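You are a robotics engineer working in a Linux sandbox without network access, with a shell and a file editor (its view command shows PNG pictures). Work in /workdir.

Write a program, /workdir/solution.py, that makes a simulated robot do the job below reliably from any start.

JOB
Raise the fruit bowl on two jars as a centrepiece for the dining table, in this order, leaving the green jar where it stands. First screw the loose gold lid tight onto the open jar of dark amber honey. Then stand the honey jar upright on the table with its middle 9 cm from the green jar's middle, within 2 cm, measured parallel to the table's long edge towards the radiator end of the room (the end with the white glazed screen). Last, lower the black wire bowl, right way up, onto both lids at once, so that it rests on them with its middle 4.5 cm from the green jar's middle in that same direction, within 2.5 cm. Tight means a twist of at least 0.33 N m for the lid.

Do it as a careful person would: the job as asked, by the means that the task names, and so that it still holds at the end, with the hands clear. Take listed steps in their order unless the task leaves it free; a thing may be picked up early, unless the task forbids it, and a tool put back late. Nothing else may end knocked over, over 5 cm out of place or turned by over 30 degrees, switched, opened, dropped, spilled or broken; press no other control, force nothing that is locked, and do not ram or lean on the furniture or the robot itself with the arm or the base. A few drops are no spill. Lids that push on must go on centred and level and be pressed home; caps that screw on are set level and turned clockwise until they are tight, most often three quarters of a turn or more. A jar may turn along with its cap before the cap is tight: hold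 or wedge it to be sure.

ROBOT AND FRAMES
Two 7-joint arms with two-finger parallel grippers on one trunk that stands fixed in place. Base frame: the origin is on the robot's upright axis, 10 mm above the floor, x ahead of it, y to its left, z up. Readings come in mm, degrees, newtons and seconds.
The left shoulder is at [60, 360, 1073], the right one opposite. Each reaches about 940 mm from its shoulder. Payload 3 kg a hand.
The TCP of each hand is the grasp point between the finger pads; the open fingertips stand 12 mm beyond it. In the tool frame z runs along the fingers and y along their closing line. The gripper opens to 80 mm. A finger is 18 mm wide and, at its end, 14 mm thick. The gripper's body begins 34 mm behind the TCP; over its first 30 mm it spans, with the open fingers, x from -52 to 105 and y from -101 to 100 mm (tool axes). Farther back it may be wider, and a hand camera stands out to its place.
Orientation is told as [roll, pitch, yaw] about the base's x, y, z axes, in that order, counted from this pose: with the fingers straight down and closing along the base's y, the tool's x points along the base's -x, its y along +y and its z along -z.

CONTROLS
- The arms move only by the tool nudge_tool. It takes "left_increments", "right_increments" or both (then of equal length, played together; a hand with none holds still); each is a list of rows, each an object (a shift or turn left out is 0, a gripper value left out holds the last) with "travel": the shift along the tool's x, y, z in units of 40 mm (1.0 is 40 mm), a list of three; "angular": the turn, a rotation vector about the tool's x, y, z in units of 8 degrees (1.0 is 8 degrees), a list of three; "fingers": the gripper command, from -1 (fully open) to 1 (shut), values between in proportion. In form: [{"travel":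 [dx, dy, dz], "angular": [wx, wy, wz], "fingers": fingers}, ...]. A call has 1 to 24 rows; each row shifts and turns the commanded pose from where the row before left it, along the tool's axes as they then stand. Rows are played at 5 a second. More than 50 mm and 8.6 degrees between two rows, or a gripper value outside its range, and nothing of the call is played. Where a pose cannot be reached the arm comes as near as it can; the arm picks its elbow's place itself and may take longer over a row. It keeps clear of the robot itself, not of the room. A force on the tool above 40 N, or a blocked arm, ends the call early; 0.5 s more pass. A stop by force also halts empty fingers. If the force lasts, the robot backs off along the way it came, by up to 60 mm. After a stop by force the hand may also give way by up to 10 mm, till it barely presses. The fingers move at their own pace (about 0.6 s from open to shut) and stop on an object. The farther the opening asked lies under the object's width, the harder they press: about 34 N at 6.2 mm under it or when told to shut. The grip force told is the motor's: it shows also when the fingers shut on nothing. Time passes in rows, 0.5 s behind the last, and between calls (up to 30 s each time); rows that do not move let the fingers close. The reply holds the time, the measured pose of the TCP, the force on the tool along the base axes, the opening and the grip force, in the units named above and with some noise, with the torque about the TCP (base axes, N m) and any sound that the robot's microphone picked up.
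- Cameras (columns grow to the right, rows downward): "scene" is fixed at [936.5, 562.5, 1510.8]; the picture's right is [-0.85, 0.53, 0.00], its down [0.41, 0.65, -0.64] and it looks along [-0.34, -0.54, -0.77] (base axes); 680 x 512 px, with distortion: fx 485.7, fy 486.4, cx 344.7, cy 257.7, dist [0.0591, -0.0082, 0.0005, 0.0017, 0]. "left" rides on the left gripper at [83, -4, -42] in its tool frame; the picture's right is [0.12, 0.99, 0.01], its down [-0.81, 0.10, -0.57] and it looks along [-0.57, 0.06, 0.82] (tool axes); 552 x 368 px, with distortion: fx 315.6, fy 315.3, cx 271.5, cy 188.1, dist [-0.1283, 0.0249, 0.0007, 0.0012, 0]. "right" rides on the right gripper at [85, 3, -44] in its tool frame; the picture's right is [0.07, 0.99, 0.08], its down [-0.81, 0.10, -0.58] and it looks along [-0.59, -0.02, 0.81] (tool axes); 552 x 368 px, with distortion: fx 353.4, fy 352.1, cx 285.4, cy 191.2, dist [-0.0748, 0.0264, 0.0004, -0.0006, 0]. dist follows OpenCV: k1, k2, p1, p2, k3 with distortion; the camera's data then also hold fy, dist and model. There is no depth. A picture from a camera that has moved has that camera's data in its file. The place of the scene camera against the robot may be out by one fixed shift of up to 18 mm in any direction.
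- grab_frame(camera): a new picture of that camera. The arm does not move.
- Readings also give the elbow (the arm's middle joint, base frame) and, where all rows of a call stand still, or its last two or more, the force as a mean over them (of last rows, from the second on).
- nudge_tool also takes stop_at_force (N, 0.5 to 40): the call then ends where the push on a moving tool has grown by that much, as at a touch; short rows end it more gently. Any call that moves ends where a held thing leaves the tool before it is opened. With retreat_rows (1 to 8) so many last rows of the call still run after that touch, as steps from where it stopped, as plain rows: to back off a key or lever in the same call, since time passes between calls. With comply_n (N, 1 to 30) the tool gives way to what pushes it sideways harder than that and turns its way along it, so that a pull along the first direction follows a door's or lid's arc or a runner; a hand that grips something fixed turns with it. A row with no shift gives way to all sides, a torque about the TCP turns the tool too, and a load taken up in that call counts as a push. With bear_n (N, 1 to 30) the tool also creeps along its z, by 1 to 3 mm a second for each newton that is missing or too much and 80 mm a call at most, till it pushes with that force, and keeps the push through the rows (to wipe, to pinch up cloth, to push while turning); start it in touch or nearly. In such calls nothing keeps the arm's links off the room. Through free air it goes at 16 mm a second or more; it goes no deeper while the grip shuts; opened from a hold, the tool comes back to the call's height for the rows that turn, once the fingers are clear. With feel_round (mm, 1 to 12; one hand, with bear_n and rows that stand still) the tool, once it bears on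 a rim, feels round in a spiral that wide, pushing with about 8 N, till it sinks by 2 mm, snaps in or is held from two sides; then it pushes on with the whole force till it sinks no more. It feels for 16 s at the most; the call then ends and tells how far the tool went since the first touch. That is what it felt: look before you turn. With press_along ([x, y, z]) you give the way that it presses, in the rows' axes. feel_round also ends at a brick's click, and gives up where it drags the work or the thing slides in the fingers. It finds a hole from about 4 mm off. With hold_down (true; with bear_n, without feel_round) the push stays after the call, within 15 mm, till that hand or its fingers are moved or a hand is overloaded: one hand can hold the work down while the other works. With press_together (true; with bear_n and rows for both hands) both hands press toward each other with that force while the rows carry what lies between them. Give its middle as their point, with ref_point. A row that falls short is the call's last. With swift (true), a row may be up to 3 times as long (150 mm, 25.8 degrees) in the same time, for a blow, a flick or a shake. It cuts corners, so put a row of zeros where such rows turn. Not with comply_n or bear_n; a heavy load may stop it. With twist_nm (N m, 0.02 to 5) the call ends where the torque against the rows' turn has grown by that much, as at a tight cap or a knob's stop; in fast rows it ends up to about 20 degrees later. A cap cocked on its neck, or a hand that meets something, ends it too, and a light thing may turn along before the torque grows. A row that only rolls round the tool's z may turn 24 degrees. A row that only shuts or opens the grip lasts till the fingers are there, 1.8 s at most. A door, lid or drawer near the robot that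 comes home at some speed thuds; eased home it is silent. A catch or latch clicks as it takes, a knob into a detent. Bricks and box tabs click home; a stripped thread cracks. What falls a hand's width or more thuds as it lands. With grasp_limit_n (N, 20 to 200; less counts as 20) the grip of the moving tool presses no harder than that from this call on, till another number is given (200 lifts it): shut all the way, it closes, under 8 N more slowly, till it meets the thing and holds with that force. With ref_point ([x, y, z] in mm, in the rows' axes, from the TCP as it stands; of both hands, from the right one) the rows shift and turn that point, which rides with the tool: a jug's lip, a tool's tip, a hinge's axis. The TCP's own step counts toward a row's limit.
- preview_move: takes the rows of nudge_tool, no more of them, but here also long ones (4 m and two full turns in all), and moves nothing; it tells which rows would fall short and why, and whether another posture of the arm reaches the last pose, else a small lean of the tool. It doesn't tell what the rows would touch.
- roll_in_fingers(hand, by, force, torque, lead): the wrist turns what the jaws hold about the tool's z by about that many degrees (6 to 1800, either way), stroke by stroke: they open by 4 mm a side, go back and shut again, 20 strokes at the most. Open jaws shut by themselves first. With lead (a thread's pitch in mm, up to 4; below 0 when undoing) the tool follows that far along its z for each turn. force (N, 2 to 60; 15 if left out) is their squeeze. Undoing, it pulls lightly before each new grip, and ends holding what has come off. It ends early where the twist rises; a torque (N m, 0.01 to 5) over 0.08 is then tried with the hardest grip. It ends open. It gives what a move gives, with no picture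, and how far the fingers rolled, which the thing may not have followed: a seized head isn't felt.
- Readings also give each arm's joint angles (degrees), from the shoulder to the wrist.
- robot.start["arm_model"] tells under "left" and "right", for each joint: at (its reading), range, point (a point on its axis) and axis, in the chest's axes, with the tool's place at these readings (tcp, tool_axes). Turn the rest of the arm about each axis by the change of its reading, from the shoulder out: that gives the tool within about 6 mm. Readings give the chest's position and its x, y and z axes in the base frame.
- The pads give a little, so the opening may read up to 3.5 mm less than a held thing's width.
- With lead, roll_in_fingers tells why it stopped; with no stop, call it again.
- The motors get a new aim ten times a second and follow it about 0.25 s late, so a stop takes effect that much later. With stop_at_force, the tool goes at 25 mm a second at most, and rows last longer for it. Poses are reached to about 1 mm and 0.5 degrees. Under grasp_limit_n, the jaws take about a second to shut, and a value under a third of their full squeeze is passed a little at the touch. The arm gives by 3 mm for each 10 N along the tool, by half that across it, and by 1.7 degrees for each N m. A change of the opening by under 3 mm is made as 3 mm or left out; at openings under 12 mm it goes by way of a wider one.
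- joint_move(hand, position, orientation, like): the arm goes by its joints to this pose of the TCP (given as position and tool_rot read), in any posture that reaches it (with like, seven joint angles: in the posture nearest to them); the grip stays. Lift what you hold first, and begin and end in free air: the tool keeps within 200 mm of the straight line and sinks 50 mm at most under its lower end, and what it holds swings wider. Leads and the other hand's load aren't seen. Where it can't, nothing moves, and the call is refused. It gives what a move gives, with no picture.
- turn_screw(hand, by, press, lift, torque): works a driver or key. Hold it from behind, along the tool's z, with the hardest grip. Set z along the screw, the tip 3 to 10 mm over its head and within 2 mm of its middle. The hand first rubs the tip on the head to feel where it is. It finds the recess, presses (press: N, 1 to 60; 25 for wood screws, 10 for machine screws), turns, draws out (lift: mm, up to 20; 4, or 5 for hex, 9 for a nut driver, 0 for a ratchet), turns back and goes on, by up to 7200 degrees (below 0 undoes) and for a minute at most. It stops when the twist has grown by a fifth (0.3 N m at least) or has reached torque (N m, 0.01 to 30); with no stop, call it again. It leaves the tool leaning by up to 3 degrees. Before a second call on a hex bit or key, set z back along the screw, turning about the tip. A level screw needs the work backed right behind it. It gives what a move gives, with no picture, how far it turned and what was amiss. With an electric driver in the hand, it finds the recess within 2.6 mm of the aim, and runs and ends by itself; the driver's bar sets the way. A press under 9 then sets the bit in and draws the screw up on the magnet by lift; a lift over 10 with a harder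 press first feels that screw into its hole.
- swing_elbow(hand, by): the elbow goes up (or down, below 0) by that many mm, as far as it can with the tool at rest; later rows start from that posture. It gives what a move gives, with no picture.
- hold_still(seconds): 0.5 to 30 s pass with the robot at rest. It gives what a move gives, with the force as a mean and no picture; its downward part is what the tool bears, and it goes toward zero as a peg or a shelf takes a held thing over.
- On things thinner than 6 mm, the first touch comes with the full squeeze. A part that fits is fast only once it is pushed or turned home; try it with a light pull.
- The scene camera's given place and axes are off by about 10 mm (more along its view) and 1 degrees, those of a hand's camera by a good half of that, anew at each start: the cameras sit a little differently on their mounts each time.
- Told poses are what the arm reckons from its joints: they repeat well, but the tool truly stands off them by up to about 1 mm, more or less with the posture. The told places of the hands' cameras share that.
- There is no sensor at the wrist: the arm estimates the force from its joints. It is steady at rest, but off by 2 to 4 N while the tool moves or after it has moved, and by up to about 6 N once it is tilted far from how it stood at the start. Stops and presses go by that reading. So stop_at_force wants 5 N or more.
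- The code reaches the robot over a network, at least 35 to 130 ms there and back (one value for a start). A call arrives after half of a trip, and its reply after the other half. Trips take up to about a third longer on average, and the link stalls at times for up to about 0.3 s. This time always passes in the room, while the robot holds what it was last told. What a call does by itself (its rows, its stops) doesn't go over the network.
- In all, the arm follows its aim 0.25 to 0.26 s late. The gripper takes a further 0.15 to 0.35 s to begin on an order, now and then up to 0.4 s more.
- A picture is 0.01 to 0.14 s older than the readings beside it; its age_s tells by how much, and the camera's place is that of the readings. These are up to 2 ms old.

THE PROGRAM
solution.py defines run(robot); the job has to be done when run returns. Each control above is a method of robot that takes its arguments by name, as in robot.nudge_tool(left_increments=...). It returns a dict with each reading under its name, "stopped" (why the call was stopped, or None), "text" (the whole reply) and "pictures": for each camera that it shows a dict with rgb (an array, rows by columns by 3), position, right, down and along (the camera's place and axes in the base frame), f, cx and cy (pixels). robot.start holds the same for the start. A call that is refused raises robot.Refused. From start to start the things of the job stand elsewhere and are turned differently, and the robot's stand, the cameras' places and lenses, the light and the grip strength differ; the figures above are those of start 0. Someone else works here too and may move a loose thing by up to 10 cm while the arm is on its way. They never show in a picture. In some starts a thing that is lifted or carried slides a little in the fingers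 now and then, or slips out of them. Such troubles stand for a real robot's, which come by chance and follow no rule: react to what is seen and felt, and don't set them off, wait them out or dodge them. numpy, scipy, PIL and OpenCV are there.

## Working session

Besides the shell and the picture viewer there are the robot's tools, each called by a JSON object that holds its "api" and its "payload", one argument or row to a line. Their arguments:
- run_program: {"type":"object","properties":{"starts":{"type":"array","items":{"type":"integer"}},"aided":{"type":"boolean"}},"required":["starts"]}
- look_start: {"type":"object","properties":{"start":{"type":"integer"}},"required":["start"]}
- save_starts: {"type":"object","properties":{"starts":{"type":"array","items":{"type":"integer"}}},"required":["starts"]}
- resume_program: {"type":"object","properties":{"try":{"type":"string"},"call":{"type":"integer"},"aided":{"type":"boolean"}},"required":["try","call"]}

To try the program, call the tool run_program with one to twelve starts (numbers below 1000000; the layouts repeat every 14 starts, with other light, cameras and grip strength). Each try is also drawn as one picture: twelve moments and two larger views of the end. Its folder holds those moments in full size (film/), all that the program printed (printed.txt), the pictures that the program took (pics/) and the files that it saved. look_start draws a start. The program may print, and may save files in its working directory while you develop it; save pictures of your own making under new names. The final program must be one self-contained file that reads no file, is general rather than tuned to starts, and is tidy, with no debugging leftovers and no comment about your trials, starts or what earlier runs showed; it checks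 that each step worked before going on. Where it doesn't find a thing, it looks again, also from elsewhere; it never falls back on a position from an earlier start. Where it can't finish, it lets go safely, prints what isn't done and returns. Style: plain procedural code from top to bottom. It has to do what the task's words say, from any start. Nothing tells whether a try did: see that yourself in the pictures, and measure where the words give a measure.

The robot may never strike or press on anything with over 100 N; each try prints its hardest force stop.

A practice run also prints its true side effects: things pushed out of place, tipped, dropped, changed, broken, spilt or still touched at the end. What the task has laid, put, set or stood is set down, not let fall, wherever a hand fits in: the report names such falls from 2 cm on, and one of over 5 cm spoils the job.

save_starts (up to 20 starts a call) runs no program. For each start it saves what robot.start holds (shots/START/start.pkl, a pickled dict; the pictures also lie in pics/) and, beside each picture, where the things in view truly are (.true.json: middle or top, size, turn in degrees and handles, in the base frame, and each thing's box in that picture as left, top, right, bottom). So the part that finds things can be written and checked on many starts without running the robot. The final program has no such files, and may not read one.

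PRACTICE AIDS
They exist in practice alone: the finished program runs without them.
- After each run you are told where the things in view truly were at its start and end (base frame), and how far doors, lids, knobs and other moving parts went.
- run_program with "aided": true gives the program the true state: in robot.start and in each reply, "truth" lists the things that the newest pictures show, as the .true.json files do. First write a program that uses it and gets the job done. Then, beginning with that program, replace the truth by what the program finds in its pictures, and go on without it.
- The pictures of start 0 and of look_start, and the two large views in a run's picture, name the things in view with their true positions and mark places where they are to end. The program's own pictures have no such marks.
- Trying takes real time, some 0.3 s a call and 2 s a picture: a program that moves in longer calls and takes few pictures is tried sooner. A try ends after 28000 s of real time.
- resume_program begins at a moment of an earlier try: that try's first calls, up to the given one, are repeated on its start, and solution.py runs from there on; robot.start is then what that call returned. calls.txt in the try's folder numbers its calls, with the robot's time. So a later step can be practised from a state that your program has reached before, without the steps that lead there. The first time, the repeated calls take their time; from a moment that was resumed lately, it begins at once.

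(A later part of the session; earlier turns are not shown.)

```bash
cd /workdir && cat runs/014_start34/log.txt | head -150 && cat runs/014_start34/printed.txt | head -60
```

```text
[10 11s] edge [536.   0.] 2.6 -178.0
[10 11s] spot left v0 bowl [676.5 404.9] 0.57 err [-0.5  0.9]
[28 32s] mount [ 2.  -1.3 -3.1  0.   0.4  0.3] level 732.8 [678.0, 87.0, 728.0]
[48 61s] mount [-5.2  0.6  7.7  0.1  0.2 -0. ] level 730.9 [678.0, 87.0, 728.0]
[50 69s] edge [536.   0.] 2.4 -178.0
[50 69s] spot right v1 lid [ 698.5 -181.4] 0.68 err [-1.5  0.6]
[50 69s] spot right v2 lid [ 699.2 -182.4] 0.72 err [-0.8 -0.4]
[50 69s] spot right v1 open jar [ 596.5 -170.6] 0.67 err [2.5 0.4]
[50 69s] spot right v2 open jar [ 595.8 -170.7] 0.66 err [1.8 0.3]
[50 69s] spot right v1 green jar [686.   38.1] 0.72 err [ 0.  -0.9]
[50 69s] spot right v1 ramekin [ 702.5 -388.1] 0.80 err [1.5 0.9]
[50 69s] spot right v2 ramekin [ 702.8 -388.4] 0.80 err [1.8 0.6]
[50 69s] spot left v0 bowl [686.  400.9] 0.57 err [ 9.  -3.1]
[57 85s] press [750.4 -91.4 740.2] F 8.44
[64 94s] spot right v15 lid [ 699.5 -181.9] 0.79 err [-0.5  0.1]
[64 94s] spot right v15 open jar [ 592.2 -169.9] 0.66 err [-1.8  1.1]
[64 94s] spot right v15 green jar [686.   38.3] 0.75 err [ 0.  -0.7]
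[67 101s] spot right v16 open jar [ 595.2 -170.4] 0.77 err [1.2 0.6]
[67 101s] mouth [ 595.  -170.4] hone[ 594 -171  776]t0y81
[70 103s] spot right v17 lid [ 700.2 -182.2] 0.88 err [ 0.2 -0.2]
[74 108s] spot right v18 lid [ 700.  -182.4] 0.56 err [ 0.  -0.4]
[79 114s] take lid [ 700.2 -182.2  741.4] (175, 0, 0) 58.6 23.7
[83 118s] spot right v19 open jar [ 596.2 -170.4] 0.33 err [2.2 0.6]
[86 122s] press [ 594.6 -177.8  837.6] F 7.93
[92 129s] press [ 594.8 -170.4  830. ] F 8.48
[92 129s] neck True [ 594.8 -170.4  830. ]
[99 136s] spot right v20 honey jar [ 595.5 -170.7] 0.71 err [1.5 0.3]
[105 144s] press [ 595.7 -171.3  842.6] F 8.19
[108 147s] lidtop 830.6 lid[ 594 -171  824]t0y-179 hone[ 594 -171  776]t0y81
[111 150s] spot right v21 honey jar [ 594.3 -170.2] 0.66 err [0.3 0.8]
[115 156s] take honey jar [ 595.5 -170.7  827.6] (np.float64(209.47164682973872), 0, 0) 57.9 24.0
[126 180s] spot right v22 honey jar [ 598.8 -172.4] 0.64 err [ 0.8 -0.4]
[132 188s] press [ 599.3 -172.3  840.1] F 7.59
[135 192s] lidtop 828.1 lid[ 598 -172  821]t0y-112 hone[ 598 -172  776]t0y36
[138 197s] spot right v23 green jar [686.5  38.5] 0.77 err [ 0.5 -0.5]
[141 203s] spot right v24 honey jar [ 599.  -172.4] 0.71 err [ 1.  -0.4]
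[146 222s]   >> nudge_tool ['right hand out of reach, approached as far as the arm can: row 22 (row 22: the arm would meet the other arm; short by 16.0 mm and 6.0 degrees)']
[147 222s]   >> nudge_tool ['right hand out of reach, approached as far as the arm can: row 1 (row 1: the arm would meet the other arm; short by 19.0 mm and 6.0 degrees)']
[148 223s]   >> nudge_tool ['right hand out of reach, approached as far as the arm can: row 1 (row 1: the arm would meet the other arm; short by 19.0 mm and 6.0 degrees)']
[148 223s] PRINT tighten_lid: the right hand falls 37 mm short
[162 246s] spot right v25 green jar [686.5  38.4] 0.75 err [ 0.5 -0.6]
[165 252s] spot right v26 honey jar [ 598.3 -171.9] 0.70 err [0.3 0.1]
[171 271s]   >> nudge_tool ['right hand out of reach, approached as far as the arm can: row 22 (row 22: the arm would meet the other arm; short by 15.0 mm and 5.0 degrees)']
[172 272s]   >> nudge_tool ['right hand out of reach, approached as far as the arm can: row 1 (row 1: the arm would meet the other arm; short by 18.0 mm and 6.0 degrees)']
[173 272s]   >> nudge_tool ['right hand out of reach, approached as far as the arm can: row 1 (row 1: the arm would meet the other arm; short by 18.0 mm and 6.0 degrees)']
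[173 272s] PRINT tighten_lid: the right hand falls 37 mm short
[187 295s] spot right v27 green jar [686.2  38.1] 0.76 err [ 0.2 -0.9]
[190 301s] spot right v28 honey jar [ 598.5 -172.4] 0.70 err [ 0.5 -0.4]
[192 310s] PRINT tighten_lid: it found no way there; nothing moved
[203 324s] spot right v29 green jar [686.2  38.2] 0.75 err [ 0.2 -0.8]
[206 331s] spot right v30 honey jar [ 598.5 -172.4] 0.71 err [ 0.5 -0.4]
[211 350s]   >> nudge_tool ['right hand out of reach, approached as far as the arm can: row 22 (row 22: the arm would meet the other arm; short by 14.0 mm and 5.0 degrees)']
[212 351s]   >> nudge_tool ['right hand out of reach, approached as far as the arm can: row 1 (row 1: the arm would meet the other arm; short by 16.0 mm and 6.0 degrees)']
[213 352s]   >> nudge_tool ['right hand out of reach, approached as far as the arm can: row 1 (row 1: the arm would meet the other arm; short by 16.0 mm and 6.0 degrees)']
[213 352s] PRINT tighten_lid: the right hand falls 32 mm short
[227 374s] spot right v31 green jar [686.   38.3] 0.74 err [ 0.  -0.7]
[230 380s] spot right v32 honey jar [ 598.8 -172.2] 0.70 err [ 0.8 -0.2]
[235 398s]   >> nudge_tool ['right hand out of reach, approached as far as the arm can: row 22 (row 22: the arm would meet the other arm; short by 15.0 mm and 5.0 degrees)']
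[236 399s]   >> nudge_tool ['right hand out of reach, approached as far as the arm can: row 1 (row 1: the arm would meet the other arm; short by 17.0 mm and 5.0 degrees)']
[237 400s]   >> nudge_tool ['right hand out of reach, approached as far as the arm can: row 1 (row 1: the arm would meet the other arm; short by 18.0 mm and 6.0 degrees)']
[237 400s] PRINT tighten_lid: the right hand falls 36 mm short
[251 423s] spot right v33 green jar [686.5  38.3] 0.75 err [ 0.5 -0.7]
[254 430s] spot right v34 honey jar [ 599.3 -172.4] 0.69 err [ 1.3 -0.4]
[259 449s]   >> nudge_tool ['right hand out of reach, approached as far as the arm can: row 22 (row 22: the arm would meet the other arm; short by 8.0 mm and 3.0 degrees)']
[260 450s]   >> nudge_tool ['right hand out of reach, approached as far as the arm can: row 1 (row 1: the arm would meet the other arm; short by 16.0 mm and 4.0 degrees)']
[261 450s]   >> nudge_tool ['right hand out of reach, approached as far as the arm can: row 1 (row 1: the arm would meet the other arm; short by 16.0 mm and 4.0 degrees)']
[261 450s] PRINT tighten_lid: the right hand falls 31 mm short
[272 470s] PRINT Not done: screwing the lid tight; standing the honey jar by the green jar; resting the bowl on both lids.
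tighten_lid: the right hand falls 37 mm short
tighten_lid: the right hand falls 37 mm short
tighten_lid: it found no way there; nothing moved
tighten_lid: the right hand falls 32 mm short
tighten_lid: the right hand falls 36 mm short
tighten_lid: the right hand falls 31 mm short
Not done: screwing the lid tight; standing the honey jar by the green jar; resting the bowl on both lids.
```

```bash
cd /workdir && cat dev/p1_head.py dev/p2a_geom.py dev/p2b_arms.py
```

```text
"""Cap the honey jar, stand it beside the green jar and rest the wire bowl on both lids.

Lengths are in mm and angles in degrees, in the base frame. A hand's stance is (yaw, pitch, roll),
with the yaw counted on past 180 so that it also says which way round the wrist is wound.
Everything learnt on the way is kept in one dict, job. A step that goes wrong raises RuntimeError.
"""

import cv2
import numpy as np
from scipy.optimize import least_squares
from scipy.spatial.transform import Rotation

# What the job asks for.
JAR_SPACING = 90.0
BOWL_OFFSET = 45.0
FIRM_TWIST = 0.6  # N m; well over the 0.33 asked, since the wrists read torque only roughly

# The things: height and radius of the top rim, and the radius of the whole outline.
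HEIGHT = {"lid": 14.0, "open jar": 96.0, "honey jar": 100.0, "green jar": 100.0, "ramekin": 45.0, "bowl": 73.0}
RIM = {"lid": 28.5, "open jar": 25.5, "honey jar": 28.5, "green jar": 28.5, "ramekin": 40.5}
RADIUS = {"lid": 30.0, "open jar": 35.0, "honey jar": 35.0, "green jar": 34.0, "ramekin": 43.0, "bowl": 137.0}
COLOUR = {"lid": "gold", "open jar": "amber", "honey jar": "gold", "green jar": "green", "ramekin": "white",
          "bowl": "black"}
BOWL_HOOPS = ((134.5, 72.5, 4.0), (120.7, 34.5, 2.5), (59.4, 0.5, 3.5))  # radius, height, wire thickness
USUAL_TABLE_HEIGHT = 735.0  # only where the search for the true height begins

# The robot.
UP = np.array([0.0, 0.0, 1.0])
FINGERS_DOWN = np.diag([-1.0, 1.0, -1.0])
SIDE = {"left": 1.0, "right": -1.0}
SHOULDER = {hand: np.array([60.0, 360.0 * side, 1073.0]) for hand, side in SIDE.items()}
FINGERTIP = 12.0
HAND_BOXES = (((-18, 18), (-101, 101), (-55, -34)), ((-25, 25), (-103, 103), (-80, -55)),
              ((-32, 32), (-103, 103), (-100, -80)), ((-52, -20), (-16, 16), (-82, -34)),
              ((30, 70), (-8, 8), (-95, -65)), ((68, 112), (-20, 20), (-85, -36)),
              ((-45, 45), (-45, 45), (-220, -100)))  # limits along the tool's x, y and z
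SIDE_GRIP_POSTURE = [80, 44, -23, 114, -109, 63, -17]  # left arm across the front, fingers level, camera on top
OVERHEAD = 120.0  # over the table, this clears all that stands on its bare part
LEAST_SCORE = {"lid": 0.4, "open jar": 0.25, "honey jar": 0.4, "green jar": 0.5, "ramekin": 0.65, "bowl": 0.12}
RUNNER_EDGE = 4.0  # the runner's trimmed edge stands this high on the table
LID_IN_JAWS = 58.0
LOW_CARRY = 12.0
HOLD_HEIGHT = 58.0
TWIST_STROKE = 42
BOWL_WALL_LEAN = 18.0


# ---------------------------------------------------------------- geometry

def heading(angle):
    return np.array([np.cos(np.radians(angle)), np.sin(np.radians(angle)), 0.0])


def bearing(way):
    return np.degrees(np.arctan2(way[1], way[0]))


def turn_by(vector):
    return Rotation.from_rotvec(vector, degrees=True).as_matrix()


def tool_axes(stance):
    return Rotation.from_euler("ZYX", stance, degrees=True).as_matrix() @ FINGERS_DOWN


def ring(radius, count):
    angle = np.arange(count) * 2 * np.pi / count
    return np.multiply.outer(radius, np.stack([np.cos(angle), np.sin(angle), 0 * angle], -1))


def level_grid(middle, x_span, y_span, step):
    x, y = np.meshgrid(np.arange(-x_span, x_span + 0.01, step), np.arange(-y_span, y_span + 0.01, step), indexing="ij")
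    return middle + np.stack([x, y, 0 * x], -1)


def box_points(*limits):
    """Points about 10 mm apart that fill a box, given its limits along x, y and z."""
    ticks = [np.linspace(low, high, int((high - low) / 11) + 2) for low, high in limits]
    return np.stack(np.meshgrid(*ticks), -1).reshape(-1, 3)


def within_reach(hand, position, stance):
    """Whether the wrist, 207 behind the TCP and 88 to one side, comes near enough to the shoulder."""
    fingers = tool_axes(stance)[:, 2]
    way = position - 207 * fingers - SHOULDER[hand]
    along = way @ fingers
    return np.hypot(along, np.linalg.norm(way - along * fingers) - 88) < 700


def hand_points(stance, gap):
    """Points that fill a hand opened by gap, from its TCP, in the base's axes."""
    finger = np.vstack([box_points((-9, 9), (gap / 2, gap / 2 + 14), (-8, FINGERTIP)),
                        box_points((-11, 11), (gap / 2, gap / 2 + 26), (-34, -12))])
    return np.vstack([finger, finger * [1, -1, 1]] + [box_points(*box) for box in HAND_BOXES]) @ tool_axes(stance).T


def room_for(job, points, but):
    """The least distance from these points to any of the things but one."""
    room = np.inf
    for name, place in job["place"].items():
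        if name != but:
            beside = np.linalg.norm(points[..., :2] - place, axis=-1) - RADIUS[name]
            room = min(room, np.maximum(beside, points[..., 2] - job["table"] - job["height"][name]).min())
    return room


def above(job, place, height):
    return np.array([place[0], place[1], job["table"] + height])


# ---------------------------------------------------------------- arms

def pose(job, hand):
    reading = job["reading"]
    return np.array(reading[hand + "_position"], float), tool_axes(reading[hand + "_tool_rot"][::-1])


def opening(job, hand):
    return job["reading"][hand + "_gripper_width"]


def wound_yaw(job, hand):
    """The hand's yaw, on the turn that the wrist's joints stand on."""
    position, axes = pose(job, hand)
    joints = job["reading"][hand + "_joint angles"]
    rough = bearing(position - SHOULDER[hand]) + SIDE[hand] * (joints[6] + 0.8 * joints[4])
    return rough + (bearing(axes[:, 1]) - 90 - rough + 180) % 360 - 180


def settle(job, seconds=0.5):
    job["reading"] = job["robot"].hold_still(seconds=seconds)


def play(job, hand, rows, **options):
    """Play rows on one hand; gives why they were stopped, or None."""
    for first in range(0, len(rows), 24):
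        job["reading"] = job["robot"].nudge_tool(**{hand + "_increments": rows[first:first + 24]}, **options)
        if job["reading"]["stopped"]:
            break
    return job["reading"]["stopped"]


def rows_to(job, hand, goal, stance, step):
    """Rows along the straight line to a pose; without a stance the hand does not turn."""
    position, axes = pose(job, hand)
    spin, swing = 0.0, np.zeros(3)
    if stance is not None:
        spin = stance[0] - wound_yaw(job, hand)
        swing = Rotation.from_matrix(axes.T @ turn_by(-spin * UP) @ tool_axes(stance)).as_rotvec(degrees=True)
    count = int(max(np.linalg.norm(goal - position) / step, (abs(spin) + np.linalg.norm(swing)) / 8)) + 1
    frames = [turn_by(part * spin * UP) @ axes @ turn_by(part * swing) for part in np.linspace(0, 1, count + 1)]
    return [{"travel": ((goal - position) @ before / count / 40).tolist(),
             "angular": (Rotation.from_matrix(before.T @ after).as_rotvec(degrees=True) / 8).tolist()}
            for before, after in zip(frames, frames[1:])]


def move(job, hand, goal, stance=None, step=40.0, within=3.0, **options):
    """Go straight to a pose, and correct what is missing there."""
    for _ in range(3):
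        stopped = play(job, hand, rows_to(job, hand, goal, stance, step), **options)
        if stopped:
            raise RuntimeError(stopped)
        missing = np.linalg.norm(pose(job, hand)[0] - goal)
        if missing <= within:
            return
    if missing > 6:
        raise RuntimeError(f"the {hand} hand falls {missing:.0f} mm short")


def travel(job, hand, goal, stance, step=40.0):
    """Go to a pose over the top of the things on the table."""
    position = pose(job, hand)[0]
    stances = (job["reading"][hand + "_tool_rot"][::-1], stance)
    clear = job["table"] + OVERHEAD - min(hand_points(each, 80)[:, 2].min() for each in stances)
    if position[2] < clear - 4:
        move(job, hand, np.r_[position[:2], clear], step=min(step, 25))
    move(job, hand, np.r_[goal[:2], max(goal[2], clear)], stance, step)
    if goal[2] < clear - 1:
        move(job, hand, goal, stance, min(step, 20))


def park(job, hand):
    travel(job, hand, np.array([480.0, 520 * SIDE[hand], 1070.0]), (0, 0, 0))


def set_fingers(job, hand, gap):
    """Open the fingers to a gap, or shut them with 0; gives the opening that they reach."""
    play(job, hand, [{"fingers": float(np.clip(1 - gap / 40, -1, 1))}])
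    settle(job)
    return opening(job, hand)


def push_force(job, hand):
    return job["reading"].get(hand + "_mean force", job["reading"][hand + "_wrist_force"])[2]


def press(job, hand, floor):
    """Creep down until the tool bears lightly on something; gives its height then."""
    for _ in range(8):
        before = pose(job, hand)[0][2]
        stopped = play(job, hand, [{}] * 4, bear_n=8)
        height = pose(job, hand)[0][2]
        if stopped or height < floor:
            break
        if before - height < 0.6 and push_force(job, hand) > 3:
            return height
    raise RuntimeError(stopped or f"the {hand} hand feels nothing to bear on")


def ease_off(job, hand, force):
    """Take back what the arm gave under a downward push."""
    play(job, hand, [{"travel": [0, 0, -0.3 * force / 40]}])


def feel_height(job, hand, place, expected, stance):
    """The height of a level surface, by a touch with the shut fingers."""
    travel(job, hand, np.r_[place, expected + FINGERTIP + 30], stance)
    set_fingers(job, hand, 0)
    move(job, hand, np.r_[place, expected + FINGERTIP + 9], stance, 10)
    height = press(job, hand, expected + FINGERTIP - 12) - FINGERTIP
    move(job, hand, np.r_[place, height + FINGERTIP + 25], stance, 10, within=6)
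    set_fingers(job, hand, 80)
    return height
```

```bash
cd /workdir && cat dev/p4_steps.py
```

```text
# ---------------------------------------------------------------- looking round

def overview(job, hand, y, x=690.0):
    return look_at(job, hand, np.array([x, y, job["table"]]), 460, 0, 10)


def calibrate(job, hand, y):
    """Find how a hand's camera truly sits from several views of the runner's edge; gives that edge's level."""
    middle = np.array([job["edge"][0] + 250, y, job["table"]])
    views = []
    for yaw, pitch, distance in ((0, 10, 430), (55, 0, 300), (0, -12, 340), (-65, 0, 290), (-110, 25, 270),
                                 (-175, 35, 330)):
        views.append(look_at(job, hand, middle, distance, yaw * SIDE[hand], pitch))
        if "bowl" in job["place"]:
            foot = above(job, job["place"]["bowl"], 0)
            blank_out(views[-1], foot + np.array([ring(110, 24), ring(150, 24) + HEIGHT["bowl"] * UP]))
    job["fix"][hand], level = solve_mount(views, middle, job["table"] + RUNNER_EDGE)
    return level


def survey(job):
    """Find the table, set both hand cameras right and note where everything stands."""
    shots = []
    park(job, "left")
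    for hand, y in (("left", 380), ("right", -60), ("right", -330)):
        shots.append((hand, overview(job, hand, y)))
    job["edge"], job["inward"] = find_table_edge([view for _, view in shots], job["table"])
    for hand, view in shots:
        pixels, seen = project(view, level_grid([job["edge"][0] + 150, view["at"][1], job["table"]], 70, 330, 5))
        job["wood"][hand] = np.median(tints(sample(view["rgb"], pixels))[seen], axis=0)
    note_places(job, shots, ["bowl"])

    job["table"] = calibrate(job, "right", -300) - RUNNER_EDGE
    park(job, "right")
    bowl_y = job["place"].get("bowl", (0, 0))[1]
    calibrate(job, "left", bowl_y - 250 if bowl_y > 350 else bowl_y + 250)
    park(job, "left")

    shots = [(hand, mounted(view, job["fix"][hand])) for hand, view in shots]
    job["edge"], job["inward"] = find_table_edge([view for _, view in shots], job["table"])
    note_places(job, shots, ["lid", "open jar", "green jar", "ramekin", "bowl"])
    for name in ("green jar", "open jar", "lid"):
        if name not in job["place"]:
            search(job, "right", name)


def note_places(job, shots, names):
    for name in names:
        sightings = [spot(job, hand, view, name, [job["edge"][0] + 200, view["at"][1]], 380) for hand, view in shots]
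        place, score = max(sightings, key=lambda sighting: sighting[1])
        if score > LEAST_SCORE[name]:
            job["place"][name] = place


def search(job, hand, name):
    """Look for a thing all along the table, from high up."""
    for x, y in ((700, 200), (700, 0), (700, 450), (800, 300), (800, 80), (600, 300), (600, 0)):
        view = overview(job, hand, y * SIDE[hand], x)
        place, score = spot(job, hand, view, name, [job["edge"][0] + 200, view["at"][1]], 380)
        if score > LEAST_SCORE[name]:
            job["place"][name] = place
            return
    raise RuntimeError(f"the {name} is nowhere to be seen")


def look_around(job, names):
    """Bring the places of the things round the jars up to date."""
    note_places(job, [("right", overview(job, "right", -130))], names)


def look_down_on(job, name):
    """Measure a thing's place with the right hand's camera over it."""
    for yaw in (150, 100, 190, 150):
        place = job["place"][name]
        top = above(job, place, job["height"][name])
        view = look_at(job, "right", top, 255 - job["height"][name], yaw, 30)
        found, score = spot(job, "right", view, name, place, 130)
        if score < LEAST_SCORE[name]:
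            search(job, "right", name)
            continue
        job["place"][name] = found
        if np.linalg.norm(found - place) < 15:
            if name == "open jar":
                job["place"][name] = centre_of_mouth(view, np.r_[found, top[2] - 3])
            return job["place"][name]
    raise RuntimeError(f"the {name} does not show clearly from above")


def still_there(job, name):
    """Whether the right hand's camera, as it stands, sees the thing where it was last measured."""
    place, score = spot(job, "right", look(job, "right"), name, job["place"][name], 110)
    if score < LEAST_SCORE[name]:
        return False
    if np.linalg.norm(place - job["place"][name]) > 6:
        job["place"][name] = place
        return False
    return True


# ---------------------------------------------------------------- moving the lid or the jar about

def choose_grip(job, name, places, leans):
    """The right hand's best stance for holding a thing by the lid at each of these places, or None."""
    options = []
    for lean in leans:
        for yaw in range(-80, 215, 5):
            stance = (yaw, lean, 0)
            points = [grip_point(job, name, place, lean) for place in places]
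            if all(within_reach("right", point + rise * UP, stance) for point in points for rise in (0, 60)):
                hand = hand_points(stance, 80)
                room = min(room_for(job, point + hand, name) for point in points)
                if room > 3:
                    options.append((min(room, 25) - 0.4 * abs(lean) - 0.02 * abs(yaw - 150), stance))
    return max(options)[1] if options else None


def grip_point(job, name, place, lean):
    """Where the TCP goes to take the lid, with the fingertips just short of its lower edge."""
    tips = FINGERTIP * np.cos(np.radians(lean)) + 9 * abs(np.sin(np.radians(lean)))
    return above(job, place, tips + 1.2 if name == "lid" else job["height"][name] - 3)


def take(job, name, stance):
    """Close the right hand on the lid, loose or on the jar; gives the TCP's place."""
    point = grip_point(job, name, job["place"][name], stance[1])
    if opening(job, "right") < 78:
        set_fingers(job, "right", 80)
    travel(job, "right", point + 55 * UP, stance)
    if not still_there(job, name):
        raise RuntimeError(f"the {name} is no longer where it was")
    move(job, "right", point + 20 * UP, stance, 12, within=1.0)
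    move(job, "right", point, stance, 4, within=0.6, stop_at_force=12)
    if abs(set_fingers(job, "right", 0) - LID_IN_JAWS) > 5:
        raise RuntimeError(f"the fingers have missed the {name}")
    return point


def set_down(job, hand, point):
    """Lower what a hand holds until it stands, let go and draw the hand away."""
    play(job, hand, rows_to(job, hand, point - 0.7 * UP, None, 2.5), stop_at_force=9)
    job["put back"].pop(hand, None)
    set_fingers(job, hand, 80)
    move(job, hand, pose(job, hand)[0] + 40 * UP, step=12, within=6)


def low_route(job, name, goal, stance):
    """The shortest way to a place, straight or with one bend, that keeps thing and hand off the others."""
    start = job["place"][name]
    hand = hand_points(stance, LID_IN_JAWS)[::2] + grip_point(job, name, (0, 0), stance[1]) + LOW_CARRY * UP
    load = np.vstack([hand, ring(RADIUS[name], 24) + job["table"] * UP])
    wanted = min([12] + [room_for(job, load + [*end, 0], name) - 1 for end in (start, goal)])
    bends = [(start + goal) / 2] + list(level_grid([*(start + goal) / 2, 0], 240, 240, 20).reshape(-1, 3)[:, :2])
    for bend in sorted(bends, key=lambda via: np.linalg.norm(via - start) + np.linalg.norm(via - goal)):
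        way = np.vstack([np.linspace(bend, start, 15), np.linspace(bend, goal, 15)])
        if ((bend - job["edge"]) @ job["inward"] > 45 and within_reach("right", above(job, bend, 60), stance)
                and all(room_for(job, load + [*place, 0], name) >= wanted for place in way)):
            return [bend, goal]
    raise RuntimeError(f"there is no free way for the {name}")


def shift(job, name, goal):
    """Carry the loose lid or the capped jar to another place, just clear of the table."""
    stance = choose_grip(job, name, [job["place"][name], goal], (0, -10, 10, -20, 20, 30))
    if stance is None:
        raise RuntimeError(f"the hand has no room to take the {name}")
    route = low_route(job, name, goal, stance)
    point = take(job, name, stance)
    job["put back"]["right"] = (None, point[2])
    move(job, "right", point + LOW_CARRY * UP, stance, 5)
    for place in route:
        move(job, "right", np.r_[place, point[2] + LOW_CARRY], stance, 14, within=1.5)
    set_down(job, "right", np.r_[goal, point[2]])
    job["place"][name] = goal


def table_spots(job, near):
    """Places on the table's bare front part, the nearest first."""
    along = radiator_way(job)
    spots = [job["edge"] + inward * job["inward"] + length * along
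             for inward in range(70, 211, 20) for length in range(-80, 401, 20)]
    return sorted(spots, key=lambda place: np.linalg.norm(place - near))


def radiator_way(job):
    """Along the table's long edge; to one who faces the table and the wall, the radiator end is on the right."""
    return np.array([job["inward"][1], -job["inward"][0]])


# ---------------------------------------------------------------- step 1: the lid

def feel_table(job):
    stance = (90, 0, 0)
    for place in table_spots(job, job["place"]["lid"]):
        point = above(job, place, FINGERTIP)
        if within_reach("right", point, stance) and room_for(job, point + hand_points(stance, 80), None) > 25:
            job["table"] = feel_height(job, "right", place, job["table"], stance)
            return
    raise RuntimeError("there is no free spot to feel the table on")


def pick_up_lid(job):
    """Take the lid with upright fingers, after drawing it into the open if it lies hemmed in."""
    stance = choose_grip(job, "lid", [look_down_on(job, "lid")], (0,))
    if stance is None:
        roomy = [place for place in table_spots(job, job["place"]["lid"])
                 if room_for(job, above(job, place, 0), "lid") > 85 and within_reach("right", above(job, place, -20), (0, 0, 0))]
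        if not roomy:
            raise RuntimeError("there is no free spot for the lid")
        shift(job, "lid", roomy[0])
        stance = choose_grip(job, "lid", [look_down_on(job, "lid")], (0,))
    if stance is None:
        raise RuntimeError("the hand has no room to take the lid")
    point = take(job, "lid", stance)
    job["put back"]["right"] = ((point[:2], stance), point[2])
    return stance


def drop_onto_neck(job, stance, rim):
    """Find the jar's rim with the lid, then its neck; gives whether the lid has sunk onto the thread."""
    place = job["place"]["open jar"]
    aside = place + 8 * tool_axes(stance)[:2, 1]
    move(job, "right", np.r_[aside, rim + 10], stance, 10)
    rim = press(job, "right", rim - 10)
    move(job, "right", np.r_[aside, rim + 6], stance, 5, within=5)
    move(job, "right", np.r_[place, rim + 3], stance, 4, within=0.5)
    if press(job, "right", rim - 14) > rim - 4:
        play(job, "right", [{}] * 10, bear_n=8, feel_round=6)
    return opening(job, "right") > LID_IN_JAWS - 5 and pose(job, "right")[0][2] < rim - 4


def seat_lid(job):
    look_around(job, ["lid", "open jar", "green jar"])
    look_down_on(job, "open jar")
    stance = pick_up_lid(job)
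    rim = pose(job, "right")[0][2] + job["height"]["open jar"]
    for _ in range(3):
        travel(job, "right", np.r_[job["place"]["open jar"], rim + 40], stance, 25)
        if still_there(job, "open jar") and drop_onto_neck(job, stance, rim):
            break
        look_down_on(job, "open jar")
    else:
        raise RuntimeError("the lid does not sink onto the jar's neck")
    del job["put back"]["right"], job["place"]["lid"], job["place"]["open jar"]
    job["place"]["honey jar"] = pose(job, "right")[0][:2]
    job["height"]["honey jar"] = pose(job, "right")[0][2] - job["table"] + 1
    ease_off(job, "right", 8)
    set_fingers(job, "right", 80)


def feel_lid_height(job):
    place = look_down_on(job, "honey jar")
    top = feel_height(job, "right", place, job["table"] + job["height"]["honey jar"], (150, 0, 0))
    job["height"]["honey jar"] = top - job["table"]
    return top


def run_lid_down(job):
    """Turn the lid down its thread, pressing so that the table keeps the jar from turning along."""
    job.setdefault("loose top", feel_lid_height(job))
    start = bearing(job["place"]["honey jar"] - SHOULDER["right"][:2]) + 190
    take(job, "honey jar", (start, 0, 0))
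    stopped = play(job, "right", [{}] * 6 + [{"angular": [0, 0, 1]}] * 37, bear_n=14)
    ease_off(job, "right", 0 if stopped else 14)
    set_fingers(job, "right", 80)
    if job["loose top"] - feel_lid_height(job) < 1.2:
        raise RuntimeError("the lid has not gone down its thread")


def twist_plan(job, place):
    """Stances for the left hand on the jar's body and the right on its lid, leaning apart; None if cramped."""
    way = bearing(place - SHOULDER["left"][:2]) + 40
    hold = (way - 180, 87, 0)
    body, cap = above(job, place, HOLD_HEIGHT), above(job, place, job["height"]["honey jar"] - 4)
    if not within_reach("left", body, hold) or (place - job["edge"]) @ job["inward"] < 38:
        return None
    if any(room_for(job, body - back * heading(way) + hand_points(hold, 80), "honey jar") < 15 for back in (6, 60, 120)):
        return None
    for yaw in (way + 172, way + 195, way + 215):
        stances = [(yaw - turned, -35, 0) for turned in (0, TWIST_STROKE / 2, TWIST_STROKE)]
        if all(within_reach("right", cap, each) and room_for(job, cap + hand_points(each, 80), "honey jar") > 12
               for each in stances):
            return hold, stances[0]
    return None


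def change_posture(job, hand, position, stance, like):
    orientation = Rotation.from_euler("ZYX", stance, degrees=True).as_euler("xyz", degrees=True)
    job["reading"] = job["robot"].joint_move(hand=hand, position=position.tolist(), orientation=orientation.tolist(),
                                             like=like)
    if job["reading"]["stopped"]:
        raise RuntimeError(job["reading"]["stopped"])


def turning_place(job):
    """Free air in front of the table, where the left hand changes between upright and level."""
    return above(job, (job["edge"][0] - 80, 60), 260)


def hold_jar(job, hold):
    """Close the left hand on the jar's body from the robot's side of the table."""
    fingers = tool_axes(hold)[:, 2] * [1, 1, 0]
    park(job, "right")
    travel(job, "left", turning_place(job), (-60, 0, 0))
    change_posture(job, "left", turning_place(job), (-160, 87, 0), SIDE_GRIP_POSTURE)
    planned = job["place"]["honey jar"]
    move(job, "left", above(job, planned, 200) - 110 * fingers, hold)
    if np.linalg.norm(look_down_on(job, "honey jar") - planned) > 8:
        raise RuntimeError("the honey jar is no longer where it was")
    body = above(job, job["place"]["honey jar"], HOLD_HEIGHT)
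    move(job, "left", body - 110 * fingers + 15 * UP, hold, 25)
    move(job, "left", body - 60 * fingers, hold, 15, within=1.0)
    if not still_there(job, "honey jar"):
        raise RuntimeError("the honey jar is no longer where it was")
    move(job, "left", body - 6 * fingers, hold, 10, within=1.5)
    if abs(set_fingers(job, "left", 0) - 2 * RADIUS["honey jar"]) > 7:
        raise RuntimeError("the left hand has missed the jar")


def release_jar(job):
    """Open the left hand, draw it back and stand it upright again."""
    set_fingers(job, "left", 80)
    position, axes = pose(job, "left")
    if position[2] < job["table"] + 150:
        back = position - 70 * axes[:, 2]
        move(job, "left", back, step=15)
        move(job, "left", above(job, back, 200))
    park(job, "right")
    move(job, "left", turning_place(job), (-160, 87, 0))
    change_posture(job, "left", turning_place(job), (-60, 0, 0), job["robot"].start["left_joint angles"])
    park(job, "left")


def twist_between_hands(job):
    """The torque about the upright that passes from the right hand to the left, by both wrists."""
    twists = []
    for _ in range(2):
        settle(job)
        twists.append((job["reading"]["right_wrist_torque"][2] - job["reading"]["left_wrist_torque"][2]) / 2)
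    return np.mean(twists)


def twist_stroke(job, stance):
    """Turn the lid clockwise until it resists firmly or the stroke ends; gives the greatest twist."""
    cap = above(job, job["place"]["honey jar"], job["height"]["honey jar"] - 4)
    move(job, "right", cap, stance, 8, within=0.8)
    if abs(set_fingers(job, "right", 0) - LID_IN_JAWS) > 5:
        raise RuntimeError("the fingers have missed the lid")
    slack, greatest = twist_between_hands(job), 0.0
    clockwise = {"angular": (-UP @ tool_axes(stance) / 8 * 1.5).tolist()}
    for _ in range(TWIST_STROKE // 3):
        stopped = play(job, "right", [clockwise] * 2)
        if stopped:
            raise RuntimeError(stopped)
        greatest = max(greatest, twist_between_hands(job) - slack)
        if greatest > 1.4 * FIRM_TWIST:
            break
    set_fingers(job, "right", 80)
    return greatest


def tighten_lid(job):
    look_around(job, ["green jar", "bowl"])
    place = look_down_on(job, "honey jar")
    plan = twist_plan(job, place)
    if plan is None:
        place = next((each for each in table_spots(job, place) if twist_plan(job, each)), None)
        if place is None:
            raise RuntimeError("there is no room for both hands at the jar")
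        plan = twist_plan(job, place)
        shift(job, "honey jar", place)
    hold, stance = plan
    hold_jar(job, hold)
    over = above(job, look_down_on(job, "honey jar"), 230)
    move(job, "right", over, stance)
    move(job, "right", over - 100 * UP, stance, 20)
    for _ in range(8):
        twist = twist_stroke(job, stance)
        if twist >= FIRM_TWIST:
            break
    move(job, "right", over, step=15)
    release_jar(job)
    if twist < FIRM_TWIST:
        raise RuntimeError("the lid does not come tight")
    print(f"The lid is tight: it took a twist of about {twist:.1f} N m.")


# ---------------------------------------------------------------- step 2: the honey jar

def stand_honey_jar(job):
    look_around(job, ["green jar", "honey jar", "bowl"])
    for _ in range(4):
        goal = look_down_on(job, "green jar") + JAR_SPACING * radiator_way(job)
        miss = np.linalg.norm(look_down_on(job, "honey jar") - goal)
        if miss < 7:
            print(f"The honey jar stands {miss:.0f} mm from its place.")
            return
        shift(job, "honey jar", goal)
    raise RuntimeError("the honey jar does not stay in its place")


# ---------------------------------------------------------------- step 3: the bowl

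def measure_bowl(views, guess, slack):
    """The bowl's pose near a guess; the fit is begun from several sides if it does not take at once."""
    best, share = guess, 0.0
    for aside in [np.zeros(3), *ring(20, 6), 18 * UP, -18 * UP]:
        bowl, found = fit_bowl(views, guess + [*aside, 0, 0, 0], np.array(slack))
        if found > share:
            best, share = bowl, found
        if share > 0.75:
            break
    if share < 0.55:
        raise RuntimeError("the bowl does not show where it should be")
    return best


def find_bowl(job):
    """The pose of the bowl on the table, by the left hand's camera over it."""
    for yaw in (-120, -170, -80):
        if "bowl" not in job["place"]:
            search(job, "left", "bowl")
        place = job["place"].pop("bowl")
        view = look_at(job, "left", above(job, place, 35), 360, yaw, 25)
        found, score = spot(job, "left", view, "bowl", place, 150)
        if score > LEAST_SCORE["bowl"]:
            job["place"]["bowl"] = found
            if np.linalg.norm(found - place) < 50:
                return measure_bowl([view], np.r_[above(job, found, 0.5), 0, 0, 1], (60, 60, 1, 6, 6, 0.1))
    raise RuntimeError("the bowl does not show clearly from above")


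def take_bowl(job, side):
    """Grip the bowl's wall under the rim, on the side with that bearing; gives the bowl's pose and the stance."""
    bowl = find_bowl(job)
    stance = (side - 270, 0, BOWL_WALL_LEAN)
    fingers = tool_axes(stance)[:, 2]
    wall = bowl[:3] + turn_by([*bowl[3:5], 0]) @ (bowl[5] * (129 * heading(side) + 73 * UP) - 21 * UP)
    if room_for(job, wall + hand_points(stance, 50), "bowl") < 8:
        raise RuntimeError("the hand has no room at the bowl")
    set_fingers(job, "left", 50)
    travel(job, "left", wall - 75 * fingers, stance)
    seen = measure_bowl([look(job, "left")], bowl, (60, 60, 3, 3, 3, 0.001))
    job["place"]["bowl"] = seen[:2]
    if np.linalg.norm(seen[:2] - bowl[:2]) > 8:
        raise RuntimeError("the bowl is no longer where it was")
    move(job, "left", wall, stance, 5, within=1.5, stop_at_force=12)
    if not 1.5 < set_fingers(job, "left", 0) < 12:
        raise RuntimeError("the fingers have missed the bowl's wall")
    job["put back"]["left"] = ((wall[:2], stance), wall[2])
    return bowl, stance


def carry_bowl(job, bowl, foot, step):
    """Level the bowl and bring its foot to a point; gives the pose it should then have."""
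    position, axes = pose(job, "left")
    level = turn_by([*bowl[3:5], 0]).T
    stance = Rotation.from_matrix(level @ axes @ FINGERS_DOWN).as_euler("ZYX", degrees=True)
    stance[0] += 360 * round((wound_yaw(job, "left") - stance[0]) / 360)
    move(job, "left", foot + level @ (position - bowl[:3]), stance, step, within=1.5)
    if opening(job, "left") < 1.5:
        raise RuntimeError("the bowl has left the fingers")
    return np.r_[foot, 0, 0, bowl[5]]


def rest_bowl(job):
    stand_honey_jar(job)
    goal = (job["place"]["green jar"] + job["place"]["honey jar"]) / 2
    lids = job["height"]["honey jar"] + 0.5
    loose = (60, 60, 50, 25, 25, 0.001)
    park(job, "right")
    bowl, stance = take_bowl(job, bearing(SHOULDER["left"][:2] - goal) % 360)
    bowl = measure_bowl([look(job, "left")], bowl, loose)
    for height in (15, lids + 35):
        bowl = carry_bowl(job, bowl, above(job, bowl, height), 12)
        bowl = measure_bowl([look(job, "left")], bowl, loose)
    bowl = carry_bowl(job, bowl, above(job, goal, lids + 35), 20)
    for height, step in ((lids + 10, 5), (lids - 1.5, 2)):
        bowl = measure_bowl([look(job, "left")], bowl, loose)
        bowl = carry_bowl(job, bowl, above(job, goal, height), step)
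    bowl = measure_bowl([look(job, "left")], bowl, loose)
    del job["put back"]["left"]
    set_fingers(job, "left", 40)
    position, axes = pose(job, "left")
    move(job, "left", position - 70 * axes[:, 2], step=10)
    bowl = measure_bowl([look(job, "left")], bowl, loose)
    park(job, "left")
    bowl = measure_bowl([look_at(job, "right", bowl[:3] + 35 * UP, 330, 120, 15)], bowl, loose)
    park(job, "right")
    print(bowl, goal, lids + job["table"])


# ---------------------------------------------------------------- the whole job

def let_go(job):
    """Set down whatever is carried, open both hands and bring them clear of the table."""
    settle(job)
    for hand in ("right", "left"):
        origin, height = job["put back"].pop(hand, (None, None))
        if height is not None and opening(job, hand) > 1.5:
            if origin is not None:
                travel(job, hand, np.r_[origin[0], max(pose(job, hand)[0][2], height + 20)], origin[1], 20)
            set_down(job, hand, np.r_[pose(job, hand)[0][:2], height])
        position, axes = pose(job, hand)
        if axes[2, 2] > -0.3:
            release_jar(job)
            continue
        set_fingers(job, hand, 80)
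        move(job, hand, np.r_[position[:2], max(position[2], job["table"] + 230)], step=15, within=10)
    park(job, "left")


def attempt(job, step):
    """Do a step, beginning it afresh when something goes wrong; gives whether it got done."""
    for _ in range(6):
        try:
            step(job)
            return True
        except (RuntimeError, job["robot"].Refused) as trouble:
            print(f"{step.__name__}: {trouble}")
        try:
            let_go(job)
        except (RuntimeError, job["robot"].Refused) as trouble:
            print(f"letting go: {trouble}")
    return False


def run(robot):
    job = {"robot": robot, "reading": robot.start, "table": USUAL_TABLE_HEIGHT, "height": dict(HEIGHT),
           "place": {}, "put back": {}, "wood": {}, "mount": {}, "fix": {hand: np.zeros(6) for hand in SIDE}}
    for hand in SIDE:
        position, axes = pose(job, hand)
        shot = robot.start["pictures"][hand]
        job["mount"][hand] = ((shot["position"] - position) @ axes, shot["along"] @ axes)
    parts = (("screwing the lid tight", (survey, feel_table, seat_lid, run_lid_down, tighten_lid)),
             ("standing the honey jar by the green jar", (stand_honey_jar,)),
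             ("resting the bowl on both lids", (rest_bowl,)))
    for number, (_, steps) in enumerate(parts):
        for step in steps:
            if not attempt(job, step):
                print("Not done: " + "; ".join(name for name, _ in parts[number:]) + ".")
                return
    print("The centrepiece stands.")
```

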